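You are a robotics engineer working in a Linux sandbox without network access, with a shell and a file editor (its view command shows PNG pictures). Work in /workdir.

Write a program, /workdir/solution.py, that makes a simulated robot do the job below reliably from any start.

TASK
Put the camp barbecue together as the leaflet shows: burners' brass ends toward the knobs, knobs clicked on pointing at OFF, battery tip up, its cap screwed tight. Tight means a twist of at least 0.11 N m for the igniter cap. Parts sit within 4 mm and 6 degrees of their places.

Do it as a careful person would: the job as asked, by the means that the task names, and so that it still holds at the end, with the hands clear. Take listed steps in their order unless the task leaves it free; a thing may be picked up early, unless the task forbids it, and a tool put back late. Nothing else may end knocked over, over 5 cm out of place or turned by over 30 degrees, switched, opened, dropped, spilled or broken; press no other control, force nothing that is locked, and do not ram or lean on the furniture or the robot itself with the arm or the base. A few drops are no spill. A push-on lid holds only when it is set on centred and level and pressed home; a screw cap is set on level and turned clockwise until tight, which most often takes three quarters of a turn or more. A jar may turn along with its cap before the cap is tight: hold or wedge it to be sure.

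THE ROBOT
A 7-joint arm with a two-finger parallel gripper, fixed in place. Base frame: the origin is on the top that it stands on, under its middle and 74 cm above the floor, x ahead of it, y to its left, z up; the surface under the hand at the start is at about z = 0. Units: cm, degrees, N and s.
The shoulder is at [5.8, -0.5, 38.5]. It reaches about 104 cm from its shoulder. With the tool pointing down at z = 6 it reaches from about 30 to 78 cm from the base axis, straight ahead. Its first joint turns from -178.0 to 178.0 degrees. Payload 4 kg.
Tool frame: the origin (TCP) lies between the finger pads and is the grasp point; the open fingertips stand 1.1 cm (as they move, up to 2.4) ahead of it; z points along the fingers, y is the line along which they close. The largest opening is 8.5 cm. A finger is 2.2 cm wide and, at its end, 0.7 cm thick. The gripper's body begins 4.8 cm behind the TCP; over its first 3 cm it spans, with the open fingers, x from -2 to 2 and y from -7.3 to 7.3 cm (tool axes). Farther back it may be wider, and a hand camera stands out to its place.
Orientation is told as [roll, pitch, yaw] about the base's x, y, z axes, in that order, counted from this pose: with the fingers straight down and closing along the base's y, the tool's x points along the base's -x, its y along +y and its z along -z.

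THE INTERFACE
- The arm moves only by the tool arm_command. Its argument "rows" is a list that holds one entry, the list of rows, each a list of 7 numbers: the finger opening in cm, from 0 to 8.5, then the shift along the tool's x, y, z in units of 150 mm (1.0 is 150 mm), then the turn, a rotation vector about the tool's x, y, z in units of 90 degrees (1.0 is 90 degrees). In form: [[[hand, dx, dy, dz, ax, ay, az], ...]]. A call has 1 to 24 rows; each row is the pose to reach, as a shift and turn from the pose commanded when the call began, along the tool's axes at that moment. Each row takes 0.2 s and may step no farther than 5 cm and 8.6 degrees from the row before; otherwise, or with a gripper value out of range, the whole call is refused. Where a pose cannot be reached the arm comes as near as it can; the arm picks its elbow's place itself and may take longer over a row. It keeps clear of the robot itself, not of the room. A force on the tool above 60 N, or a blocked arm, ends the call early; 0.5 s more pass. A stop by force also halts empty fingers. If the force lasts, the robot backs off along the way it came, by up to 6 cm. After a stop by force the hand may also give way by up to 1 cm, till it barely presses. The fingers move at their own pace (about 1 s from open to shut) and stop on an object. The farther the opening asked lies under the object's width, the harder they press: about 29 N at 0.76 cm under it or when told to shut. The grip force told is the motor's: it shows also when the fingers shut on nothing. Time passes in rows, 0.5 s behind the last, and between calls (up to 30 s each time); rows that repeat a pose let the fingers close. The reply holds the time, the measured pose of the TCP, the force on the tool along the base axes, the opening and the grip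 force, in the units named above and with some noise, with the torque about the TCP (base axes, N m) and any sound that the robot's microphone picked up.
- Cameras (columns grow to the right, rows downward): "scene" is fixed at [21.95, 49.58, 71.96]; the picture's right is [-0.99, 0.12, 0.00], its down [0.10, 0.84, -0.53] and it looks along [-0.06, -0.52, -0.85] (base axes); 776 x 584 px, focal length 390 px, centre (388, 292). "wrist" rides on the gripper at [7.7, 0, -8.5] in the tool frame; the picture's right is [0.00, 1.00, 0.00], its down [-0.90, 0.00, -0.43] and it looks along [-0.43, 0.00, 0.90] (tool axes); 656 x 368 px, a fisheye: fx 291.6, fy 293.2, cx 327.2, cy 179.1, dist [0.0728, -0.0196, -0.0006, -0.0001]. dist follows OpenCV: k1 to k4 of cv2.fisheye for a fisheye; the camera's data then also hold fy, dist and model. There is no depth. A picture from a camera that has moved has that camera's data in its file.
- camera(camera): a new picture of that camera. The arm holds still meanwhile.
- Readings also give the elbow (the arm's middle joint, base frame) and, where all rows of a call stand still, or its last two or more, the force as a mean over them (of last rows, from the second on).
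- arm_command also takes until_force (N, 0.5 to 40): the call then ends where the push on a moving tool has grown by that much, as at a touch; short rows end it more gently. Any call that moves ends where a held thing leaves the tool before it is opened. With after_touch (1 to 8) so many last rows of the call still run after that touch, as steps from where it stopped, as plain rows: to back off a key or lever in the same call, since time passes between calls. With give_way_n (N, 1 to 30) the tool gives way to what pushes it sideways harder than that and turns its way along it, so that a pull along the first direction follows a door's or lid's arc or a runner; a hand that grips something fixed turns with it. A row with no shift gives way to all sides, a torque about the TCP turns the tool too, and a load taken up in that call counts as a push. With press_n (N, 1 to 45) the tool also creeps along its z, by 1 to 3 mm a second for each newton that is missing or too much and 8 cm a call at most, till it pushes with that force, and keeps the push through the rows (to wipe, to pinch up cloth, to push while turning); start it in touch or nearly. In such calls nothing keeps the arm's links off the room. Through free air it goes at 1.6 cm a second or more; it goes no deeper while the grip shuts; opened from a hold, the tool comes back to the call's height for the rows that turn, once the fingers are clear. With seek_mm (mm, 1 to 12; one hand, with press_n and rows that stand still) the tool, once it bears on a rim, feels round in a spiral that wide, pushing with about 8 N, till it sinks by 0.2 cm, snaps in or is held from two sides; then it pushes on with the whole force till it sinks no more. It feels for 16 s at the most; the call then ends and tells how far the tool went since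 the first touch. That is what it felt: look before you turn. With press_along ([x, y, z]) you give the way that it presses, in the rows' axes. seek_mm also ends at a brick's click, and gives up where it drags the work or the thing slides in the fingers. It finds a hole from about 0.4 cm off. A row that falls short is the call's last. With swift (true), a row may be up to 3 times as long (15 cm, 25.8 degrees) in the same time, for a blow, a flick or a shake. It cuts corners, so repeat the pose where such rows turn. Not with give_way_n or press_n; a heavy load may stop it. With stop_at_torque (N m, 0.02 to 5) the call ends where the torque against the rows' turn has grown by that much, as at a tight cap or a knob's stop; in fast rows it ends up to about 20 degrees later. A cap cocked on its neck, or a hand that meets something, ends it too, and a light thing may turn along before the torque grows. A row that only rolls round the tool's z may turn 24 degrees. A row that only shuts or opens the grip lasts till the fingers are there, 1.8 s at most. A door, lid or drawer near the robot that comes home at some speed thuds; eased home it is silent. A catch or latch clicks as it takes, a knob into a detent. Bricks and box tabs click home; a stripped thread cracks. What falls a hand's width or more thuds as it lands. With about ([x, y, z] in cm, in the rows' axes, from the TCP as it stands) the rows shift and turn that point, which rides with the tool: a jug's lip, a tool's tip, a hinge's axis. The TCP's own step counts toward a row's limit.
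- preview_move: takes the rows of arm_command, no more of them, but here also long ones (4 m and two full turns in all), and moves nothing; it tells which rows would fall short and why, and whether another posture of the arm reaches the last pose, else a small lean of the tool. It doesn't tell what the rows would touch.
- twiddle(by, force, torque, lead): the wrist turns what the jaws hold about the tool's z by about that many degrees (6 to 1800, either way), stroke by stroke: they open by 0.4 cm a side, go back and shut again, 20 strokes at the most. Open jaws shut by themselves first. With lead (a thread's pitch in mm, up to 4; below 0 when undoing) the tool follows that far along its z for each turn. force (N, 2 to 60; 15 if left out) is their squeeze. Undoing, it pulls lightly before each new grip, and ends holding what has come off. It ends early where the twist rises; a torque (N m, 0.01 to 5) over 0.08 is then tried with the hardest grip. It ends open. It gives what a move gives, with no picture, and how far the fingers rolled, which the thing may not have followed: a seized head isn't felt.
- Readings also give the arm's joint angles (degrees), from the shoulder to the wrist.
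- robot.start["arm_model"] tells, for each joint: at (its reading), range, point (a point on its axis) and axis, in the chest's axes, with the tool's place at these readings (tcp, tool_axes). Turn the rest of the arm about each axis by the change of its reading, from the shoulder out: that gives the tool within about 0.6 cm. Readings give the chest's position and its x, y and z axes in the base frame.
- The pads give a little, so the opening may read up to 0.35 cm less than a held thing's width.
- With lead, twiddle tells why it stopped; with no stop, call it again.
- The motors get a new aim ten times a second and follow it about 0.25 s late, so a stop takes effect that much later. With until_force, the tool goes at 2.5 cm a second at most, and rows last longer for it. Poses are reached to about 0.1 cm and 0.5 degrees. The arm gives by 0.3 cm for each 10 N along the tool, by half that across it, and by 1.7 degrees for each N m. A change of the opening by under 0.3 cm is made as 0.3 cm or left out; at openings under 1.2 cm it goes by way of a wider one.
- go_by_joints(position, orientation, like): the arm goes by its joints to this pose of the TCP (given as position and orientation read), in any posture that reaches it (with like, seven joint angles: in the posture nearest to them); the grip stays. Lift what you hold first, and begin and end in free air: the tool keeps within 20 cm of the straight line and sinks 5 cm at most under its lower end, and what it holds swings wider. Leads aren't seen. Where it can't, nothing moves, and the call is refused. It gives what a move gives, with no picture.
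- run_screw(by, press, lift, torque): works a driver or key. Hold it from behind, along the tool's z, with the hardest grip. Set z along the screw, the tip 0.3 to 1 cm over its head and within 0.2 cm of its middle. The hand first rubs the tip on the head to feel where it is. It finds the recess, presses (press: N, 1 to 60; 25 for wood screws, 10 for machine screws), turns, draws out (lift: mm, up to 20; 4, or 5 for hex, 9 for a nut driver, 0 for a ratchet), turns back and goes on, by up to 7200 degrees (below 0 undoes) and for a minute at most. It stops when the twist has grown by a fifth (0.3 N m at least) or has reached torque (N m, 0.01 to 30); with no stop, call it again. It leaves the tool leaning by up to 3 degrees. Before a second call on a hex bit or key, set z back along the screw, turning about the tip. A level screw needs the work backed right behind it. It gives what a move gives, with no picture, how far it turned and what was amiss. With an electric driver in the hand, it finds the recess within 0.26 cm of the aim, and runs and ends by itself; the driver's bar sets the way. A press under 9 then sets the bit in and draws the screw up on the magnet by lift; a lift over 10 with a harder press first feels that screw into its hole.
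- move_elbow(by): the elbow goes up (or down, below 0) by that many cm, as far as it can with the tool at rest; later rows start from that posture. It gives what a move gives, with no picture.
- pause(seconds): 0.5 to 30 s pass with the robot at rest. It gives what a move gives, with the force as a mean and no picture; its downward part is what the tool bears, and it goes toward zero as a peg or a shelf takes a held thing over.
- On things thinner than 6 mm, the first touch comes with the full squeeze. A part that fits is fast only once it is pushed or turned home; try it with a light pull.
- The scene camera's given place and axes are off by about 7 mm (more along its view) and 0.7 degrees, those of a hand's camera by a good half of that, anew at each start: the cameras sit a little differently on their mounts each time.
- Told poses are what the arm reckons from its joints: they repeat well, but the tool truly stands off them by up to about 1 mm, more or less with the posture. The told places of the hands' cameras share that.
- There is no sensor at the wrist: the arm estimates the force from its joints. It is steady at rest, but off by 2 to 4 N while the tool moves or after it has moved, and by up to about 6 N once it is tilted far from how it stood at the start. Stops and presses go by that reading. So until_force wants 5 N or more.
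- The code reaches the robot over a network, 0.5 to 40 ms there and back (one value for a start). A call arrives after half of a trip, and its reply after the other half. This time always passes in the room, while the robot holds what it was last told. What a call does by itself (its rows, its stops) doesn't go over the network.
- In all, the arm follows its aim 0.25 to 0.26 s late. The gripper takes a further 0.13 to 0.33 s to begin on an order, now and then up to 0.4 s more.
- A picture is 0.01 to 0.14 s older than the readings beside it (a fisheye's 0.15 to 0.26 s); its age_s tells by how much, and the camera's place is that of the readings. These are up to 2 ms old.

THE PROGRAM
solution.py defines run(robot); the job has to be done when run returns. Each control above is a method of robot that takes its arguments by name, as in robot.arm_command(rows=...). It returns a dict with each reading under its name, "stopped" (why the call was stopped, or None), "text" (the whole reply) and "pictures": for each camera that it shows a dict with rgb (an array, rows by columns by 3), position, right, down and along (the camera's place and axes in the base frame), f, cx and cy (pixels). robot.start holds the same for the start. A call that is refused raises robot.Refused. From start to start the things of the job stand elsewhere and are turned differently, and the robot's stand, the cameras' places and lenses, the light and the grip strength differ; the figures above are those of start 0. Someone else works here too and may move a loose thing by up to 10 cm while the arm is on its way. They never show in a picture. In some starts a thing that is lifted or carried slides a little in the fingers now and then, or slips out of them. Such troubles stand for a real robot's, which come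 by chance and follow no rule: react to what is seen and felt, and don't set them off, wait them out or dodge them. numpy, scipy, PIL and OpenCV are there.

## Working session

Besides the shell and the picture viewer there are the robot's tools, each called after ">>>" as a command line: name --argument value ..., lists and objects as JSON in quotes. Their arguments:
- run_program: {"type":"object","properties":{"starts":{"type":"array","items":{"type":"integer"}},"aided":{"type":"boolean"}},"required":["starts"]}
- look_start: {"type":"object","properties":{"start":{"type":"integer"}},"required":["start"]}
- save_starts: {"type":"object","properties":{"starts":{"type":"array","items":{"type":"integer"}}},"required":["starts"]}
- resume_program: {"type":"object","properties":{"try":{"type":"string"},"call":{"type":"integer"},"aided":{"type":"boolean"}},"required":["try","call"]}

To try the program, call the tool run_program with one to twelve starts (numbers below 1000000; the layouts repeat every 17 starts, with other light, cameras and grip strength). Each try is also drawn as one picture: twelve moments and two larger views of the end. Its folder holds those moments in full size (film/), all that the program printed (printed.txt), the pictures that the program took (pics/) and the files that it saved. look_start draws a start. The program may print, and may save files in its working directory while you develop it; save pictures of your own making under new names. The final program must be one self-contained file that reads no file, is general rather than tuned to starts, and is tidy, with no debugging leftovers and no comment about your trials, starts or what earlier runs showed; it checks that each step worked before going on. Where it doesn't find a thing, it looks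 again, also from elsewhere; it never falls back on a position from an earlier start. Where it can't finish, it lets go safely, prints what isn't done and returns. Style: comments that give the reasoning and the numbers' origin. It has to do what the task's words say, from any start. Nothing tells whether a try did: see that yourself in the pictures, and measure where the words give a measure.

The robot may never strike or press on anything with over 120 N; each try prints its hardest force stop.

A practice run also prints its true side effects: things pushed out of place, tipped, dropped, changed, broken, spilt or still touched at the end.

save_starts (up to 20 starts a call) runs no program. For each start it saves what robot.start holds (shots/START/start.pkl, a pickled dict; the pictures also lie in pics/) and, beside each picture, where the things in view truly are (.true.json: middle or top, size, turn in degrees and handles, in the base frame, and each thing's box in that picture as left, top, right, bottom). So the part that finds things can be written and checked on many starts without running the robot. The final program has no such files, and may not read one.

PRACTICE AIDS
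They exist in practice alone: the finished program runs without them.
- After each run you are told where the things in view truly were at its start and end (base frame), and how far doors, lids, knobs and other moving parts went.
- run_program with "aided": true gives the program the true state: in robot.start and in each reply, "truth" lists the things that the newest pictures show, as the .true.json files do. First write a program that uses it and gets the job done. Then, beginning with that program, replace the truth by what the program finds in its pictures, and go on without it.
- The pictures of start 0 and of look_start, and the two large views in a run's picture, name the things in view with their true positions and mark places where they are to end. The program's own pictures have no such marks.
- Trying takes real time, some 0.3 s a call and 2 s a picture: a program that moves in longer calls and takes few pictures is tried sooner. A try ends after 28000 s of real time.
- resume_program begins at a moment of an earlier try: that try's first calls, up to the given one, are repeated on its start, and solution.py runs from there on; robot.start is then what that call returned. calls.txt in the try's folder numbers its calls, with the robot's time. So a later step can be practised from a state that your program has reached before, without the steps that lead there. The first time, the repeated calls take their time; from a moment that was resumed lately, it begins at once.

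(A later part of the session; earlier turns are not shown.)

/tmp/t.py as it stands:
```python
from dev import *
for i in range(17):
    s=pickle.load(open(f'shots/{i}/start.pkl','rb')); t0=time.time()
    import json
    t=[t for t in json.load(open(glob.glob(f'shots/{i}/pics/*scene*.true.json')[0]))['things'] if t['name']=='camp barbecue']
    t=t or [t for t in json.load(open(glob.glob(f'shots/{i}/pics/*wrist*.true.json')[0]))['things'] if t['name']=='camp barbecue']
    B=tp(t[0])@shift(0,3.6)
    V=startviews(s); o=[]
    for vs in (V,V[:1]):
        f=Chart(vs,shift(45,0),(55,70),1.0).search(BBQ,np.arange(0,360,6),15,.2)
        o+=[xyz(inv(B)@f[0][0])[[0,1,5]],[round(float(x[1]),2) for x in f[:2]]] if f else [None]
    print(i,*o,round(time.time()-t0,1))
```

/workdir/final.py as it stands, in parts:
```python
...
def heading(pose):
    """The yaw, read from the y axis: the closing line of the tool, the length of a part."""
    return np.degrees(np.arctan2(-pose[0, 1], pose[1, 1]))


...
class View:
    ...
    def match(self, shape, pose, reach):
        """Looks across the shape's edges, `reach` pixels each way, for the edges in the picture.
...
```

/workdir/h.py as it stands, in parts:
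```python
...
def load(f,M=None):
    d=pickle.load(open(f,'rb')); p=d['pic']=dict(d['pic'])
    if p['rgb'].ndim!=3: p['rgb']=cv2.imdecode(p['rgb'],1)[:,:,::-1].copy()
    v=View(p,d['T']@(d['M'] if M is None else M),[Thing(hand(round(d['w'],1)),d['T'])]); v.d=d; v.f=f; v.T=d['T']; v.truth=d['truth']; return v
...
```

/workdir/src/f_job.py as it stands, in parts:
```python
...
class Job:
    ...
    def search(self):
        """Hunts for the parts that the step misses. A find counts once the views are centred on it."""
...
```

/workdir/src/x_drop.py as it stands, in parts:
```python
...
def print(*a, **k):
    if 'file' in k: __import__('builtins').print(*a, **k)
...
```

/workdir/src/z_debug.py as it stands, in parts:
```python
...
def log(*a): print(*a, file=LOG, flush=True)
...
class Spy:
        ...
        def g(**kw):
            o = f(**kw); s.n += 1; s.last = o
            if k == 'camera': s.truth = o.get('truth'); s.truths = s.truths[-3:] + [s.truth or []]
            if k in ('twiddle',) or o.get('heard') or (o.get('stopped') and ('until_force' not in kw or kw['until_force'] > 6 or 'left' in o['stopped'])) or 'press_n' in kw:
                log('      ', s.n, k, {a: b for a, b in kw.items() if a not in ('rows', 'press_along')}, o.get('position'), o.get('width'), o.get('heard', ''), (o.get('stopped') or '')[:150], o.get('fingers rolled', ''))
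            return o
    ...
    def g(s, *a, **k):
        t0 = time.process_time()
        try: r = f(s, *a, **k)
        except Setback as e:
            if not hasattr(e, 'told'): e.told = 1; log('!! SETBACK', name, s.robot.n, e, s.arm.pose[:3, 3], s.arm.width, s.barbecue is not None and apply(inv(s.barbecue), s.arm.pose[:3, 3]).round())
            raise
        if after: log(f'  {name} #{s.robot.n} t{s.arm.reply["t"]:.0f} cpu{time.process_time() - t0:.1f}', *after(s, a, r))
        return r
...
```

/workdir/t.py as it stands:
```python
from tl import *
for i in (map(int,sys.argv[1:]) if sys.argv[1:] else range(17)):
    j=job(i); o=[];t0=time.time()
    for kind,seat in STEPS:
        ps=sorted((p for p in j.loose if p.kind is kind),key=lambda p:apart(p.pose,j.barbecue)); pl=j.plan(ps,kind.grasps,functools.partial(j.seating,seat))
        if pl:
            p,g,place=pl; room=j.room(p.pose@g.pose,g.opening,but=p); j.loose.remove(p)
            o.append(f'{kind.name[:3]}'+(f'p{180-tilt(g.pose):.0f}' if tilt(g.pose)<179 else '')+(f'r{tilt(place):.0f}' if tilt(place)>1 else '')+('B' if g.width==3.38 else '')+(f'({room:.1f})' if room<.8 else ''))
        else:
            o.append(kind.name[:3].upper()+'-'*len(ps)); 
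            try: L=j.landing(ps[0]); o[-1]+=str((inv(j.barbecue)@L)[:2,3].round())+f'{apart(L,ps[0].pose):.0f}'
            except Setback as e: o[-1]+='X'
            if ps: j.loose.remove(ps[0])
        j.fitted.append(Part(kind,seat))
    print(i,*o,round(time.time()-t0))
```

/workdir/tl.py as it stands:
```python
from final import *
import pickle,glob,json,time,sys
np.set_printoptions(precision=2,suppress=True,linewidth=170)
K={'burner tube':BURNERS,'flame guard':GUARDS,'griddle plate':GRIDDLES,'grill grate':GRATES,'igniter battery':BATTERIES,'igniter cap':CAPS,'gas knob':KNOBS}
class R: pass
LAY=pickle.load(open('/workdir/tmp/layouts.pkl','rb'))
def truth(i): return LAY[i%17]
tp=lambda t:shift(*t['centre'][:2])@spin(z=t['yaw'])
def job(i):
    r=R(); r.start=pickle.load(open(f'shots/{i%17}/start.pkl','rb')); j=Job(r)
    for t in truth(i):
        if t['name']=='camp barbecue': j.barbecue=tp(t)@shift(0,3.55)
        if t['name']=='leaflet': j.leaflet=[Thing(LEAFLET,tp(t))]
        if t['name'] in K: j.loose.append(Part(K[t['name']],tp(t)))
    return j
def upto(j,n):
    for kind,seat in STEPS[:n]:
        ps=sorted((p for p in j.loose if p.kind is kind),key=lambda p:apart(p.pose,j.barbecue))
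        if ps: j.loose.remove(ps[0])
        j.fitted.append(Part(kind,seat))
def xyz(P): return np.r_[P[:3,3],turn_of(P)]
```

>>> run_program --starts '[135,136,137,138,139,140,141,142]' --aided true

```text
start 135: the program ran to its end; ended at 1032 s after 605 calls; force stops 0; side effects: none; picture: runs/035_start135/film.png
truly, at the start (base frame, cm): camp barbecue middle [46.9, 1.6, 5.5], turned 133.0 degrees; burner tube middle [40.1, 23.9, 0.8], turned 139.0 degrees; burner tube middle [39.0, 30.2, 0.8], turned 140.0 degrees; burner tube middle [34.0, 32.5, 0.8], turned 136.0 degrees; flame guard middle [29.1, 36.1, 1.1], turned 138.0 degrees; flame guard middle [24.9, 42.9, 1.1], turned 143.0 degrees; flame guard middle [9.4, 46.4, 1.1], turned -11.0 degrees; griddle plate middle [73.7, -5.8, 1.1], turned 131.0 degrees; grill grate middle [81.1, -16.5, 0.6], turned 144.0 degrees; grill grate middle [89.8, -32.1, 0.6], turned 10.0 degrees; igniter battery middle [23.5, 20.1, 2.5], turned -76.0 degrees; gas knob middle [71.0, 5.6, 1.4], turned -46.0 degrees; gas knob middle [67.4, 11.4, 1.4], turned 118.0 degrees; gas knob middle [57.7, 18.0, 1.4], turned 65.0 degrees; igniter cap middle [52.6, 23.5, 1.5], turned -13.0 degrees; battery block middle [30.1, 16.6, 1.1], turned 135.0 degrees
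truly, at the end (base frame, cm): camp barbecue middle [46.9, 1.6, 5.5], turned 133.0 degrees; flame guard middle [44.3, -0.9, 7.7], turned 133.0 degrees; flame guard middle [38.1, 5.8, 7.7], turned -47.0 degrees; griddle plate middle [50.5, -7.5, 10.3], turned -47.0 degrees; grill grate middle [44.3, -0.8, 9.8], turned 133.0 degrees; grill grate middle [38.1, 5.8, 9.8], turned -47.0 degrees; gas knob middle [56.5, 5.1, 11.2], turned 133.0 degrees; gas knob middle [61.0, 0.3, 11.2], turned 133.0 degrees; gas knob middle [52.1, 9.9, 11.2], turned 133.0 degrees; igniter cap middle [46.8, 15.6, 11.2], turned 24.0 degrees; battery block middle [30.1, 16.6, 1.1], turned 135.0 degrees
Looking again, since the battery is no longer where it lay
The barbecue is put together.

start 136: the program ran to its end; ended at 926 s after 516 calls; force stops 0; side effects: none; picture: runs/035_start136/film.png
truly, at the start (base frame, cm): camp barbecue middle [46.3, -6.5, 5.5], turned 136.0 degrees; burner tube middle [36.9, 20.3, 0.8], turned 131.0 degrees; burner tube middle [45.3, 29.6, 0.8], turned -137.0 degrees; burner tube middle [34.8, 24.6, 0.8], turned 135.0 degrees; flame guard middle [28.4, 29.4, 1.1], turned 129.0 degrees; flame guard middle [22.5, 33.5, 1.1], turned 133.0 degrees; flame guard middle [9.0, 39.8, 1.1], turned -105.0 degrees; griddle plate middle [72.5, -13.8, 1.1], turned 135.0 degrees; grill grate middle [74.5, -27.3, 0.6], turned 129.0 degrees; grill grate middle [85.2, -40.3, 0.6], turned -105.0 degrees; igniter battery middle [25.0, 12.4, 2.5], turned 77.0 degrees; gas knob middle [70.0, -0.4, 1.4], turned 151.0 degrees; gas knob middle [62.5, 6.1, 1.4], turned 121.0 degrees; gas knob middle [58.5, 11.6, 1.4], turned 149.0 degrees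; igniter cap middle [51.4, 17.7, 1.5], turned 66.0 degrees; leaflet middle [51.8, -52.7, 13.3], turned 124.0 degrees
truly, at the end (base frame, cm): camp barbecue middle [46.3, -6.5, 5.5], turned 136.0 degrees; flame guard middle [43.8, -9.1, 7.7], turned 136.0 degrees; flame guard middle [37.4, -2.8, 7.7], turned -44.0 degrees; griddle plate middle [50.4, -15.4, 10.3], turned -44.0 degrees; grill grate middle [43.9, -9.1, 9.8], turned 136.0 degrees; grill grate middle [37.4, -2.8, 9.8], turned -44.0 degrees; gas knob middle [51.2, 2.1, 11.2], turned 136.0 degrees; gas knob middle [60.5, -7.0, 11.2], turned 136.0 degrees; gas knob middle [55.8, -2.4, 11.2], turned 136.0 degrees; igniter cap middle [45.6, 7.5, 11.2], turned 158.0 degrees; battery block middle [30.1, 9.6, 1.1], turned 135.0 degrees
The barbecue is put together.

start 137: the program ran to its end; ended at 1016 s after 575 calls; force stops 0; side effects: none; picture: runs/035_start137/film.png
truly, at the start (base frame, cm): camp barbecue middle [49.2, -3.7, 5.5], turned 132.0 degrees; burner tube middle [43.3, 20.1, 0.8], turned 142.0 degrees; burner tube middle [41.2, 25.3, 0.8], turned 134.0 degrees; burner tube middle [34.9, 25.9, 0.8], turned 131.0 degrees; flame guard middle [30.8, 31.6, 1.1], turned 137.0 degrees; flame guard middle [18.9, 36.0, 1.1], turned 105.0 degrees; flame guard middle [12.4, 46.0, 1.1], turned 128.0 degrees; griddle plate middle [75.4, -12.4, 1.1], turned 135.0 degrees; grill grate middle [84.2, -19.6, 0.6], turned 138.0 degrees; grill grate middle [95.5, -28.7, 0.6], turned -40.0 degrees; igniter battery middle [36.1, 11.3, 2.5], turned -150.0 degrees; gas knob middle [74.1, 4.6, 1.4], turned -33.0 degrees; gas knob middle [67.6, 10.2, 1.4], turned 131.0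 degrees; gas knob middle [55.0, 16.2, 1.4], turned -27.0 degrees; igniter cap middle [61.6, 20.4, 1.5], turned 159.0 degrees; leaflet middle [71.7, -45.2, 13.3], turned 133.0 degrees
truly, at the end (base frame, cm): camp barbecue middle [49.2, -3.7, 5.5], turned 132.0 degrees; burner tube middle [52.6, -12.7, 5.2], turned 132.0 degrees; flame guard middle [46.7, -6.2, 7.7], turned 132.0 degrees; flame guard middle [40.5, 0.5, 7.7], turned 132.0 degrees; griddle plate middle [52.8, -12.9, 10.3], turned -48.0 degrees; grill grate middle [46.6, -6.1, 9.8], turned 132.0 degrees; grill grate middle [40.5, 0.7, 9.8], turned -47.0 degrees; gas knob middle [58.9, -0.3, 11.2], turned 132.0 degrees; gas knob middle [63.3, -5.1, 11.2], turned 132.0 degrees; gas knob middle [54.6, 4.5, 11.2], turned 132.0 degrees; igniter cap middle [49.3, 10.3, 11.2], turned -109.0 degrees; battery block middle [33.6, 13.1, 1.1], turned 135.0 degrees
The barbecue is put together.

start 138: the program ran to its end; ended at 961 s after 561 calls; force stops 0; side effects: none; picture: runs/035_start138/film.png
truly, at the start (base frame, cm): camp barbecue middle [48.3, -4.5, 5.5], turned 133.0 degrees; burner tube middle [42.5, 19.6, 0.8], turned 141.0 degrees; burner tube middle [37.7, 21.7, 0.8], turned 134.0 degrees; burner tube middle [37.2, 26.6, 0.8], turned 134.0 degrees; flame guard middle [26.4, 25.7, 1.1], turned 146.0 degrees; flame guard middle [21.3, 34.5, 1.1], turned 136.0 degrees; flame guard middle [14.5, 45.4, 1.1], turned 73.0 degrees; griddle plate middle [71.6, -16.1, 1.1], turned 132.0 degrees; grill grate middle [80.5, -25.7, 0.6], turned 139.0 degrees; grill grate middle [87.6, -44.4, 0.6], turned -155.0 degrees; igniter battery middle [26.5, 2.3, 2.5], turned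 112.0 degrees; gas knob middle [72.7, -2.0, 1.4], turned 75.0 degrees; gas knob middle [64.6, 5.3, 1.4], turned -69.0 degrees; gas knob middle [57.7, 11.1, 1.4], turned -65.0 degrees; igniter cap middle [54.7, 16.5, 1.5], turned 31.0 degrees; battery block middle [30.1, 9.5, 1.1], turned 135.0 degrees
truly, at the end (base frame, cm): camp barbecue middle [48.3, -4.5, 5.5], turned 133.0 degrees; burner tube middle [45.8, -6.9, 5.2], turned 134.0 degrees; flame guard middle [52.0, -13.4, 7.7], turned 133.0 degrees; flame guard middle [45.8, -7.0, 7.7], turned 133.0 degrees; flame guard middle [39.6, -0.5, 7.7], turned 133.0 degrees; griddle plate middle [52.0, -13.5, 10.3], turned -47.0 degrees; grill grate middle [45.8, -6.9, 9.8], turned 134.0 degrees; grill grate middle [39.6, -0.3, 9.8], turned 134.0 degrees; gas knob middle [62.5, -5.6, 11.2], turned 134.0 degrees; gas knob middle [53.5, 3.8, 11.2], turned 133.0 degrees; gas knob middle [58.0, -0.9, 11.2], turned 133.0 degrees; igniter cap middle [48.2, 9.5, 11.2], turned 61.0 degrees; battery block middle [30.1, 9.5, 1.1], turned 135.0 degrees
The barbecue is put together.

start 139: the program ran to its end; ended at 1050 s after 595 calls; force stops 0; side effects: none; picture: runs/035_start139/film.png
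truly, at the start (base frame, cm): camp barbecue middle [47.1, 1.8, 5.5], turned 135.0 degrees; burner tube middle [39.9, 24.1, 0.8], turned 133.0 degrees; burner tube middle [37.7, 28.8, 0.8], turned 134.0 degrees; burner tube middle [30.8, 29.6, 0.8], turned 145.0 degrees; flame guard middle [21.9, 31.7, 1.1], turned 144.0 degrees; flame guard middle [6.8, 40.5, 1.1], turned 14.0 degrees; flame guard middle [17.7, 55.1, 1.1], turned 59.0 degrees; griddle plate middle [67.9, -10.4, 1.1], turned 132.0 degrees; grill grate middle [78.6, -23.6, 0.6], turned 134.0 degrees; grill grate middle [94.8, -29.7, 0.6], turned -19.0 degrees; igniter battery middle [26.5, 10.5, 2.5], turned 179.0 degrees; gas knob middle [69.4, 5.5, 1.4], turned 152.0 degrees; gas knob middle [63.4, 14.8, 1.4], turned 18.0 degrees; gas knob middle [55.6, 17.0, 1.4], turned 130.0 degrees; igniter cap middle [48.6, 23.7, 1.5], turned 124.0 degrees; battery block middle [30.0, 16.6, 1.1], turned 135.0 degrees
truly, at the end (base frame, cm): camp barbecue middle [47.1, 1.8, 5.5], turned 135.0 degrees; flame guard middle [44.6, -0.7, 7.7], turned -45.0 degrees; flame guard middle [38.2, 5.7, 7.7], turned 135.0 degrees; griddle plate middle [51.0, -7.1, 10.3], turned -45.0 degrees; grill grate middle [44.6, -0.7, 9.8], turned 135.0 degrees; grill grate middle [38.2, 5.8, 9.8], turned -44.0 degrees; gas knob middle [52.0, 10.3, 11.2], turned 135.0 degrees; gas knob middle [56.6, 5.7, 11.2], turned 135.0 degrees; gas knob middle [61.2, 1.1, 11.2], turned 135.0 degrees; igniter cap middle [46.5, 15.8, 11.2], turned 126.0 degrees; battery block middle [30.0, 16.6, 1.1], turned 135.0 degrees
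Looking again, since stopped in row 17: the held thing left the tool; the commanded pose is now the measured one
The barbecue is put together.

start 140: the program ran to its end; ended at 945 s after 550 calls; force stops 0; side effects: none; picture: runs/035_start140/film.png
truly, at the start (base frame, cm): camp barbecue middle [47.1, 1.8, 5.5], turned 135.0 degrees; burner tube middle [43.7, 26.8, 0.8], turned 136.0 degrees; burner tube middle [35.7, 27.3, 0.8], turned 131.0 degrees; burner tube middle [34.1, 33.3, 0.8], turned 142.0 degrees; flame guard middle [29.8, 37.5, 1.1], turned 134.0 degrees; flame guard middle [20.8, 44.5, 1.1], turned 138.0 degrees; flame guard middle [7.7, 51.7, 1.1], turned -26.0 degrees; griddle plate middle [72.5, -6.7, 1.1], turned 135.0 degrees; grill grate middle [76.2, -20.8, 0.6], turned -53.0 degrees; grill grate middle [90.3, -36.3, 0.6], turned -67.0 degrees; igniter battery middle [24.5, 22.0, 2.5], turned -56.0 degrees; gas knob middle [68.6, 4.8, 1.4], turned 103.0 degrees; gas knob middle [63.5, 12.9, 1.4], turned -119.0 degrees; gas knob middle [62.2, 19.7, 1.4], turned 128.0 degrees; igniter cap middle [53.5, 19.9, 1.5], turned -70.0 degrees; battery block middle [30.0, 16.6, 1.1], turned 135.0 degrees
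truly, at the end (base frame, cm): camp barbecue middle [47.1, 1.8, 5.5], turned 135.0 degrees; burner tube middle [50.9, -7.0, 5.2], turned 135.0 degrees; flame guard middle [44.6, -0.7, 7.7], turned 135.0 degrees; flame guard middle [38.3, 5.7, 7.7], turned -45.0 degrees; griddle plate middle [51.0, -7.1, 10.3], turned -45.0 degrees; grill grate middle [44.6, -0.7, 9.8], turned -45.0 degrees; grill grate middle [38.2, 5.7, 9.8], turned -45.0 degrees; gas knob middle [56.6, 5.7, 11.2], turned 135.0 degrees; gas knob middle [52.0, 10.3, 11.2], turned 135.0 degrees; gas knob middle [61.2, 1.1, 11.2], turned 136.0 degrees; igniter cap middle [46.5, 15.8, 11.2], turned -68.0 degrees; battery block middle [30.0, 16.6, 1.1], turned 135.0 degrees
Looking again, since the flame guard is no longer where it lay
The barbecue is put together.

start 141: the program ran to its end; ended at 1310 s after 840 calls; force stops 0; side effects: none; picture: runs/035_start141/film.png
truly, at the start (base frame, cm): camp barbecue middle [39.6, -6.0, 5.5], turned 134.0 degrees; burner tube middle [35.9, 19.3, 0.8], turned 131.0 degrees; burner tube middle [31.5, 22.2, 0.8], turned 132.0 degrees; burner tube middle [26.7, 24.8, 0.8], turned 139.0 degrees; flame guard middle [20.5, 27.5, 1.1], turned 142.0 degrees; flame guard middle [5.8, 29.7, 1.1], turned 130.0 degrees; flame guard middle [4.5, 45.3, 1.1], turned -20.0 degrees; griddle plate middle [66.8, -12.9, 1.1], turned 141.0 degrees; grill grate middle [74.6, -23.5, 0.6], turned 144.0 degrees; grill grate middle [86.2, -40.9, 0.6], turned -177.0 degrees; igniter battery middle [14.1, 0.0, 2.5], turned 59.0 degrees; gas knob middle [63.1, -0.1, 1.4], turned 170.0 degrees; gas knob middle [54.1, 9.4, 1.4], turned 89.0 degrees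; gas knob middle [48.6, 14.8, 1.4], turned 32.0 degrees; igniter cap middle [46.1, 19.8, 1.5], turned -46.0 degrees; leaflet middle [61.7, -47.9, 13.3], turned 130.0 degrees
truly, at the end (base frame, cm): camp barbecue middle [39.6, -6.0, 5.5], turned 134.0 degrees; flame guard middle [30.9, -2.0, 7.7], turned 134.0 degrees; flame guard middle [37.0, -8.4, 7.7], turned -46.0 degrees; griddle plate middle [43.4, -15.0, 10.3], turned -46.0 degrees; grill grate middle [37.0, -8.4, 9.8], turned 134.0 degrees; grill grate middle [30.8, -1.9, 9.8], turned -46.0 degrees; igniter battery middle [14.1, 0.0, 2.5], turned 59.0 degrees; gas knob middle [63.1, -0.1, 1.4], turned 170.0 degrees; gas knob middle [54.1, 9.4, 1.4], turned 89.0 degrees; gas knob middle [48.6, 14.8, 1.4], turned 32.0 degrees; igniter cap middle [46.1, 19.8, 1.5], turned -46.0 degrees; leaflet middle [61.7, -47.9, 13.3], turned 130.0 degrees
Looking again, since the grate is no longer where it lay
Looking again, since there is no room for the fingers at the battery
Looking again, since there is no room for the fingers at the battery
Looking again, since there is no room for the fingers at the battery
Looking again, since there is no room for the fingers at the battery
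Looking again, since there is no room for the fingers at the battery
Looking again, since there is no room for the fingers at the battery
Looking again, since there is no room for the fingers at the battery
Looking again, since there is no room for the fingers at the battery
Looking again, since there is no room for the fingers at the battery
Looking again, since there is no room for the fingers at the battery
Looking again, since there is no room for the fingers at the battery
Looking again, since there is no room for the fingers at the battery
Not done: battery, igniter cap, knob, knob, knob

start 142: the program ran to its end; ended at 1291 s after 742 calls; force stops 0; side effects: none; picture: runs/035_start142/film.png
truly, at the start (base frame, cm): camp barbecue middle [45.6, 0.3, 5.5], turned 133.0 degrees; burner tube middle [41.5, 25.9, 0.8], turned 134.0 degrees; burner tube middle [38.3, 29.7, 0.8], turned 135.0 degrees; burner tube middle [32.6, 32.0, 0.8], turned 126.0 degrees; flame guard middle [28.1, 36.7, 1.1], turned 137.0 degrees; flame guard middle [21.4, 41.3, 1.1], turned 129.0 degrees; flame guard middle [17.4, 55.4, 1.1], turned 49.0 degrees; griddle plate middle [71.1, -7.4, 1.1], turned 135.0 degrees; grill grate middle [77.2, -18.2, 0.6], turned -50.0 degrees; grill grate middle [93.8, -26.0, 0.6], turned -125.0 degrees; igniter battery middle [26.3, 11.6, 2.5], turned 5.0 degrees; gas knob middle [68.5, 11.1, 1.4], turned 78.0 degrees; gas knob middle [60.4, 12.1, 1.4], turned -139.0 degrees; gas knob middle [58.5, 17.6, 1.4], turned 130.0 degrees; igniter cap middle [55.3, 22.6, 1.5], turned -137.0 degrees; battery block middle [30.0, 16.6, 1.1], turned 135.0 degrees
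truly, at the end (base frame, cm): camp barbecue middle [45.6, 0.3, 5.5], turned 133.0 degrees; burner tube middle [43.0, -2.1, 5.2], turned 132.0 degrees; flame guard middle [49.1, -8.8, 7.7], turned 133.0 degrees; flame guard middle [42.9, -2.2, 7.7], turned 133.0 degrees; flame guard middle [36.8, 4.5, 7.7], turned 133.0 degrees; griddle plate middle [49.2, -8.9, 10.3], turned -47.0 degrees; grill grate middle [43.0, -2.3, 9.8], turned -47.0 degrees; grill grate middle [36.8, 4.4, 9.8], turned -47.0 degrees; gas knob middle [55.3, 3.8, 11.2], turned 132.0 degrees; gas knob middle [50.9, 8.6, 11.2], turned 131.0 degrees; gas knob middle [59.7, -1.0, 11.2], turned 133.0 degrees; igniter cap middle [45.6, 14.3, 11.2], turned -45.0 degrees; battery block middle [30.0, 16.6, 1.1], turned 135.0 degrees
Looking again, since the burner is no longer where it lay
Looking again, since the knob does not go into its seat
The barbecue is put together.
```

```bash
cd /workdir && export OMP_NUM_THREADS=1 OPENBLAS_NUM_THREADS=1 && python t.py 5 12 13 14 15 2; grep -n -A12 'check_seat.*===== 9' runs/035_start141/log.txt | cut -c1-220 | head -40; echo; grep -B8 -A25 'SETBACK' runs/035_start135/log.txt | cut -c1-200
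```

```text
5 burr6 bur burr6 fla fla flap15 gri gra GRA-[-37. -11.]21 batp44(0.2) ign kno kno kno 2
12 burr6 bur burp30r9 fla fla flar3 gri(0.6) gra GRA-[-37.  -7.]15 batp44 ign kno kno knop12B 2
13 burr6 bur burr9 fla fla flap15 gri gra GRA-[-37. -15.]21 batp15 ign kno kno knop12 1
14 burr6 bur(0.7) burr6 fla fla flap15 gri gra GRA-[-34. -17.]23 batp44(0.6) ign kno kno knoB(0.4) 2
15 burr6 bur burr6(0.7) fla fla fla gri gra GRA-[-34.  -8.]21 batp30 ign kno knop12 knop24(0.6) 1
2 burr6(0.6) bur(0.3) burr6 fla fla fla gri GRA--[-29. -10.]9 GRA-[-34.   2.]23 batp37 ign(0.7) kno kno kno 2
142:  check_seat #407 t647 cpu0.1 ===== 9
143-  plan #407 t647 cpu0.7 None
144-  plan #407 t647 cpu1.1 None
145-!! SETBACK tug 407 there is no room for the fingers at the battery [30.77 -1.9  20.99] 8.51 [ 9.  0. 21.]
146-  withdraw #410 t654 cpu0.0
147-     fit measure_barbecue [ 0.03  0.5  -0.03  0.   -0.    0.    0.    0.    0.  ] 0.5
148-  measure_barbecue #424 t674 cpu1.0 [ 37.    -8.41   0.     0.     0.   133.54] [-0.07 -0.08 -0.16  0.08 -0.23 -0.2 ]
149-  survey #445 t699 cpu3.5 batte[22.  10.8 -0. ] [-45.4   9.4  -4. ] MISSING [] leads []
150-  plan #445 t699 cpu0.6 None
151-  plan #445 t699 cpu1.0 None
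152-!! SETBACK tug 445 there is no room for the fingers at the battery [ 66.04 -30.39  30.2 ] 8.51 [-36.  -6.  30.]
153-  withdraw #448 t708 cpu0.0
154-     fit measure_barbecue [-0.03  0.49  0.02  0.    0.    0.   -0.    0.    0.  ] 0.5

     fit track_barbecue [-0.03  0.03 -0.01] 0.47
     confirms track_barbecue 0.49
  descend #398 t629 cpu0.0 0.03 [-0.3, -0.3, -1.7]
     truth v60 grill grate [   0.01   -0.01    0.   -179.9 ] tilt 0
     fit check_seat [-0.    0.04 -0.01 -0.35  0.29  0.12] 0.22
  check_seat #405 t636 cpu0.1 ===== 9
  plan #405 t636 cpu0.2 ('battery', array([29.5,  1. ,  0. ]), 'w1.36 at[0.4 0. ] yaw-0 pitch15 lean15 rest0 cost0.1 room0.8', array([ 10.3, -13. ,   6.8,   0. ,   0. ,  90. ]))
     confirms remeasure 0.26
!! SETBACK remeasure 412 the battery is no longer where it lay [22.62 21.13  8.72] 3.02 [31.  1.  9.]
  withdraw #416 t658 cpu0.0
     fit measure_barbecue [-0.    0.46  0.04 -0.    0.    0.   -0.   -0.    0.  ] 0.52
  measure_barbecue #433 t686 cpu1.0 [ 44.29  -0.82   0.     0.     0.   132.94] [ 0.04 -0.42 -0.6  -0.49  0.16 -0.26]
  survey #454 t712 cpu3.4 batte[29.5  1.   0. ] [-42.7  14.4   4. ] MISSING [] leads []
  plan #454 t712 cpu0.1 ('battery', array([29.5,  1. ,  0. ]), 'w1.36 at[0.4 0. ] yaw-0 pitch15 lean15 rest0 cost0.1 room0.8', array([ 10.3, -13. ,   6.8,   0. ,   0. ,  90. ]))
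     confirms remeasure 0.32
  remeasure #461 t730 cpu0.1 v73 true [ 0.05 -0.06] -28.9 t0
  descend #466 t735 cpu0.0 -0.01 [-0.3, 0.3, -1.0]
  take #467 t736 cpu0.2 1.4 22.8
     truth v74 igniter battery [-0.09  0.05 -0.07] tilt 0
     fit measure_held [-0.    0.    0.01 -0.   -0.02 -0.  ] 0.37
     fit track_barbecue [-0.    0.03 -0.  ] 0.4
     confirms track_barbecue 0.36
  descend #478 t754 cpu0.0 0.82 [-0.2, -0.8, 1.0]
     truth v75 igniter battery [  -0.06    0.1     0.   -118.94] tilt 0
     fit check_seat [-0.02  0.04  0.03  0.04 -0.03 -0.  ] 0.6
  check_seat #485 t762 cpu0.1 ===== 10
  plan #485 t762 cpu0.0 ('igniter cap', array([ 12.2, -22.7,   0. ]), 'w2.96 at[0. 0.] yaw60 pitch0 lean0 rest0 cost0.0 room0.8', array([ 10.3, -13. ,  10.3,   0. ,   0. ,  30. ]))
     confirms remeasure 0.7
  remeasure #490 t771 cpu0.1 v76 true [0.01 0.09] 34.1 t0
  descend #494 t775 cpu0.0 0.07 [0.3, -0.2, -0.1]
  take #495 t777 cpu0.2 2.99 22.9
     truth v77 igniter cap [-0.02 -0.    0.11] tilt 1
     fit measure_held [ 0.    0.    0.09 -0.   -0.01 -0.  ] 0.43
     fit track_barbecue [-0.01  0.04 -0.01] 0.31
```

```bash
cd /workdir && grep -n 'SETBACK' runs/035_start142/log.txt | cut -c1-200; awk '/check_seat.*===== 11/{f=1} f' runs/035_start142/log.txt | cut -c1-230 | head -120
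```

```text
34:!! SETBACK remeasure 102 the burner is no longer where it lay [32.44 32.04  6.19] 3.43 [ 32. -15.   6.]
261:!! SETBACK install 643 the knob does not go into its seat [50.85  8.33 15.13] 3.4 [  2. -13.  15.]
  check_seat #478 t879 cpu0.1 ===== 11
  plan #478 t879 cpu0.1 ('knob', array([  4.1, -24.8,  -2.3]), 'w1.2 at[0. 0.] yaw90 pitch0 lean0 rest0 cost0.0 room0.8', array([-10.5, -13. ,   9.8,   0. ,   0. ,   0. ]))
     confirms remeasure 0.55
  remeasure #484 t892 cpu0.1 v68 true [0.   0.03] 0.0 t0
  descend #488 t896 cpu0.0 0.0 [-2.2, -0.6, -0.7]
  take #489 t898 cpu0.2 1.19 24.0
     truth v69 gas knob [-0.01 -0.02 -0.01] tilt 0
     fit measure_held [ 0.    0.    0.06 -0.    0.01  0.  ] 0.27
     fit track_barbecue [ 0.03 -0.02  0.  ] 0.32
     confirms track_barbecue 0.28
  descend #498 t912 cpu0.0 0.07 [-1.7, 0.0, -0.2]
       499 arm_command {'press_n': 22} [59.64, -1.04, 13.51] 1.19 snap  
     truth v70 gas knob [ 0.04 -0.06  0.    0.62] tilt 0
     fit check_seat [-0.   -0.02  0.03  0.31  0.33 -0.02] 0.54
  check_seat #506 t922 cpu0.1 ===== 12
  plan #506 t922 cpu0.0 ('knob', array([ -7.4, -27.8, -54.8]), 'w1.2 at[0. 0.] yaw90 pitch0 lean0 rest0 cost0.0 room0.8', array([ -4. , -13. ,   9.8,   0. ,   0. ,   0. ]))
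     confirms remeasure 0.58
  remeasure #511 t931 cpu0.1 v71 true [ 0.01 -0.  ] -1.3 t0
  descend #516 t937 cpu0.0 -0.02 [-0.4, 0.6, -0.1]
  take #517 t938 cpu0.2 1.19 24.1
     truth v72 gas knob [-0.06  0.    0.  ] tilt 0
     fit measure_held [ 0.    0.    0.02 -0.    0.   -0.  ] 0.28
     fit track_barbecue [0.04 0.01 0.02] 0.31
     confirms track_barbecue 0.23
  descend #526 t950 cpu0.0 0.08 [-0.6, 0.9, 2.6]
       527 arm_command {'press_n': 22} [55.28, 3.75, 13.51] 1.19 snap  
     truth v73 gas knob [ 0.05 -0.05  0.   -0.38] tilt 0
     fit check_seat [ 0.02  0.01  0.    0.17  0.02 -1.4 ] 0.5
  check_seat #534 t960 cpu0.1 ===== 13
  plan #534 t960 cpu0.2 ('knob', array([ -1.2, -22.4,  85.4]), 'w3.38 at[-0.2  0.2] yaw135 pitch12 lean12 rest0 cost0.5 room0.7', array([  2.5, -13. ,   9.8,   0. ,   0. ,   0. ]))
     confirms remeasure 0.56
  remeasure #541 t974 cpu0.1 v74 true [-0.03  0.01] 0.2 t0
  descend #546 t980 cpu0.0 0.03 [0.1, -0.9, -0.8]
  take #547 t981 cpu0.2 3.4 23.7
     truth v75 gas knob [0.01 0.   0.03] tilt 0
     fit measure_held [ 0.02  0.03 -0.   -0.   -0.    3.1 ] 0.38
     fit track_barbecue [-0.02 -0.04 -0.02] 0.57
     confirms track_barbecue 0.53
  descend #558 t997 cpu0.0 0.16 [-2.6, 1.2, 0.7]
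       559 arm_command {'press_n': 22} [50.92, 8.28, 12.27] 3.4   
       560 arm_command {'press_n': 30} [50.91, 8.3, 12.1] 3.4   
     truth v76 gas knob [ 0.09 -0.03 -0.53] tilt 2
     fit measure_held [-0.02  0.02 -0.26  0.    0.02 -1.48] 0.27
     fit track_barbecue [-0.02 -0.01 -0.02] 0.55
     confirms track_barbecue 0.52
  descend #570 t1012 cpu0.0 -0.16 [0.0, -0.5, 0.8]
       571 arm_command {'press_n': 22} [50.91, 8.33, 12.11] 3.4   
       572 arm_command {'press_n': 30} [50.91, 8.33, 12.11] 3.4   
     truth v77 gas knob [ 0.15 -0.1  -0.24] tilt 1
     fit measure_held [ 0.02 -0.   -0.07  0.    0.05  0.99] 0.28
     fit track_barbecue [ 0.   -0.04 -0.02] 0.57
     confirms track_barbecue 0.53
  descend #581 t1025 cpu0.0 0.18 [1.3, 1.1, -2.1]
       582 arm_command {'press_n': 22} [50.86, 8.29, 12.12] 3.4   
       583 arm_command {'press_n': 30} [50.87, 8.29, 12.11] 3.4   
     truth v78 gas knob [ 0.11 -0.06 -0.16] tilt 1
     fit measure_held [ 0.02  0.   -0.03  0.    0.06 -0.06] 0.28
     fit track_barbecue [-0.05 -0.02 -0.01] 0.58
     confirms track_barbecue 0.51
  descend #593 t1039 cpu0.0 0.91 [-0.9, -0.3, -0.9]
       594 arm_command {'press_n': 22, 'seek_mm': 5} [50.84, 8.33, 12.1] 3.4  stopped in row 6: it sank and bears again, or is held from two sides; the commanded pose is now the measured one 
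       595 arm_command {'press_n': 30} [50.85, 8.34, 12.08] 3.4   
     truth v79 gas knob [ 0.09 -0.03 -0.2 ] tilt 0
     fit measure_held [ 0.01 -0.01 -0.08  0.    0.04  0.27] 0.32
     fit track_barbecue [-0.01 -0.04 -0.02] 0.58
     confirms track_barbecue 0.54
  descend #605 t1058 cpu0.0 0.93 [1.0, 0.0, -0.7]
       606 arm_command {'press_n': 22, 'seek_mm': 5} [50.84, 8.28, 12.11] 3.4  stopped in row 6: it sank and bears again, or is held from two sides; the commanded pose is now the measured one 
       607 arm_command {'press_n': 30} [50.84, 8.29, 12.09] 3.4   
     truth v80 gas knob [ 0.04 -0.   -0.12] tilt 1
     fit measure_held [ 0.02  0.03 -0.08 -0.    0.01  1.45] 0.33
     fit track_barbecue [-0.02 -0.02 -0.02] 0.55
     confirms track_barbecue 0.52
  descend #617 t1075 cpu0.0 1.0 [-0.7, 0.1, 0.0]
       618 arm_command {'press_n': 22, 'seek_mm': 5} [50.83, 8.32, 12.1] 3.4  stopped in row 6: it sank and bears again, or is held from two sides; the commanded pose is now the measured one 
       619 arm_command {'press_n': 30} [50.83, 8.33, 12.08] 3.4   
     truth v81 gas knob [-0.   -0.06 -0.04] tilt 3
     fit measure_held [ 0.02  0.   -0.09 -0.    0.   -2.62] 0.38
     fit track_barbecue [-0.01 -0.02 -0.02] 0.55
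     confirms track_barbecue 0.51
  descend #628 t1095 cpu0.0 1.03 [-0.3, -1.5, -0.3]
       629 arm_command {'press_n': 22, 'seek_mm': 5} [50.87, 8.32, 12.11] 3.4  stopped in row 6: it sank and bears again, or is held from two sides; the commanded pose is now the measured one 
       630 arm_command {'press_n': 30} [50.87, 8.33, 12.09] 3.4   
     truth v82 gas knob [-0.04 -0.07 -0.08] tilt 3
     fit measure_held [ 0.   -0.   -0.13 -0.    0.02  3.36] 0.35
     fit track_barbecue [-0.01 -0.03 -0.02] 0.57
     confirms track_barbecue 0.53
  descend #640 t1114 cpu0.0 1.08 [-0.3, -0.2, 1.7]
       641 arm_command {'press_n': 22, 'seek_mm': 5} [50.84, 8.37, 12.09] 3.4  stopped in row 6: it sank and bears again, or is held from two sides; the commanded pose is now the measured one 
       642 arm_command {'press_n': 30} [50.84, 8.38, 12.07] 3.4   
!! SETBACK install 643 the knob does not go into its seat [50.85  8.33 15.13] 3.4 [  2. -13.  15.]
  descend #649 t1140 cpu0.0 -0.18 [-0.5, -1.6, -0.3]
  withdraw #652 t1144 cpu0.1
     fit measure_barbecue [-0.02  0.52 -0.01 -0.   -0.    0.    0.    0.    0.  ] 0.39
  measure_barbecue #670 t1178 cpu1.0 [ 42.96  -2.14   0.     0.     0.   132.37] [-0.28  0.45  0.32 -0.24  0.2  -0.02]
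  survey #691 t1203 cpu1.8 [-42.4  14.7  10. ] MISSING ['knob'] leads [[-1, -23], [-1, -23], [70, 30], [73, -24], [-70, -26], [71, 34], [-43, 26], [-58, 23]]
  HUNT #707 v97 n4 knob at [ -1. -23.   1.] sure 0.66 [ -1.3 -22.7   1.3] tilt 0 | true off 0.1 tilt 0 
  plan #707 t1233 cpu0.1 ('knob', array([ -1.3, -22.7,  82.6]), 'w3.38 at[-0.3  0. ] yaw180 pitch12 lean12 rest0 cost0.5 room0.6', array([  2.5, -13. ,   9.8,   0. ,   0. ,   0. ]))
     confirms remeasure 0.5
  remeasure #712 t1245 cpu0.1 v98 true [-0.01  0.  ] 0.3 t0
  descend #717 t1250 cpu0.0 0.01 [0.4, -2.3, -1.6]
  take #718 t1251 cpu0.2 3.4 24.1
     truth v99 gas knob [-0.01 -0.03  0.07] tilt 0
     fit measure_held [ 0.03  0.03  0.01 -0.    0.02 -1.21] 0.42
     fit track_barbecue [ 0.01 -0.02 -0.01] 0.6
     confirms track_barbecue 0.59
  descend #731 t1274 cpu0.0 1.06 [-1.3, 0.1, -3.1]
       732 arm_command {'press_n': 22, 'seek_mm': 5} [51.08, 8.35, 12.55] 3.4 snap stopped in row 6: it sank and bears again, or is held from two sides; the commanded pose is now the measured one 
     truth v100 gas knob [ 0.09 -0.05  0.   -1.37] tilt 0
     fit check_seat [ 0.02  0.02  0.02  0.28  0.32 -0.13] 0.55
  check_seat #739 t1287 cpu0.1 ===== 14
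  withdraw #742 t1291 cpu0.0
```

```bash
cd /workdir && export OMP_NUM_THREADS=1 OPENBLAS_NUM_THREADS=1 && python - <<'EOF'
import glob,re,collections
import numpy as np
C=collections.defaultdict(list); B=[]
for f in sorted(glob.glob('runs/0[23]*/log.txt')):
    kind=None; L=open(f).read().split('\n')
    for i,l in enumerate(L):
        m=re.match(r"  plan .*?\('([a-z ]+)'.*?'(w\S+ .*?)'",l)
        if m: kind,g=m.groups(); first=True
        if 'confirms remeasure' in l: C[kind].append((float(l.split()[-1]),'SETBACK' in L[i+1],f[5:-8]))
        if kind=='knob' and "'press_n'" in l and first:
            first=False; d=[x for x in L[i-3:i] if 'descend' in x]
            B.append((g.split()[0],re.search(r'pitch(\d+)',g).group(1) if 'pitch' in g else '?', 'snap' in l, 'snap' in L[i+1], d and d[-1].split()[4], f[5:-8]))
for k,v in C.items():
    print(k,len(v),'ok lowest',[(a,r) for a,s,r in sorted(v) if not s][:5],'| setbacks',[(a,r) for a,s,r in sorted(v) if s])
print(collections.Counter(b[:4] for b in B)); print([b for b in B if b[0]=='w3.38'])
import pickle
from tl import *
for k in (75,76,77,99):
    d=pickle.load(open(glob.glob(f'runs/035_start142/v{k:03d}*')[0],'rb')); Q=d['T']@d['held'][1]
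    t=min((t for t in d['truth'] if t['name']=='gas knob'),key=lambda t:np.linalg.norm(t['centre']-Q[:3,3])); print(k,heading(Q),t['yaw'],t['tilt'],heading(d['B']))
EOF
```

```text
burner 55 ok lowest [(0.35, '035_start135'), (0.37, '035_start141'), (0.38, '035_start138'), (0.39, '034_start134'), (0.41, '035_start138')] | setbacks [(0.01, '034_start133'), (0.01, '034_start134'), (0.01, '035_start142')]
flame guard 49 ok lowest [(0.38, '035_start136'), (0.38, '035_start137'), (0.42, '035_start135'), (0.42, '035_start135'), (0.42, '035_start141')] | setbacks [(0.03, '035_start140'), (0.04, '033_start128')]
griddle 15 ok lowest [(0.57, '033_start129'), (0.57, '034_start131'), (0.58, '033_start130'), (0.59, '035_start135'), (0.6, '035_start138')] | setbacks []
grate 30 ok lowest [(0.6, '035_start136'), (0.62, '034_start133'), (0.63, '035_start142'), (0.66, '033_start129'), (0.68, '034_start131')] | setbacks [(0.02, '035_start141')]
battery 14 ok lowest [(0.32, '035_start135'), (0.37, '034_start131'), (0.38, '035_start138'), (0.4, '033_start127'), (0.4, '034_start133')] | setbacks [(0.26, '035_start135')]
igniter cap 13 ok lowest [(0.63, '035_start139'), (0.66, '033_start128'), (0.66, '033_start130'), (0.66, '035_start140'), (0.67, '035_start136')] | setbacks []
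knob 41 ok lowest [(0.48, '035_start136'), (0.5, '033_start129'), (0.5, '033_start130'), (0.5, '034_start131'), (0.5, '035_start136')] | setbacks []
Counter({('w1.2', '?', True, False): 41, ('w1.2', '0', True, False): 29, ('w3.38', '?', True, False): 3, ('w3.38', '12', True, False): 3, ('w1.2', '24', True, False): 3, ('w1.2', '?', False, True): 2, ('w1.2', '12', True, False): 2, ('w1.2', '?', False, False): 1, ('w3.38', '12', False, False): 1})
[('w3.38', '?', True, False, '0.01', '020_start6'), ('w3.38', '?', True, False, '0.16', '026_start111'), ('w3.38', '?', True, False, '0.24', '026_start114'), ('w3.38', '12', True, False, '0.17', '033_start128'), ('w3.38', '12', True, False, '0.11', '034_start131'), ('w3.38', '12', False, False, '0.16', '035_start142'), ('w3.38', '12', True, False, '1.06', '035_start142')]
75 132.87912153361574 132.0 0 132.37576058931498
76 132.31849878747894 134.0 2 132.37576058931498
77 132.59018749886482 133.0 1 132.37576058931498
99 132.04124099746022 132.0 0 132.36912068474643
```

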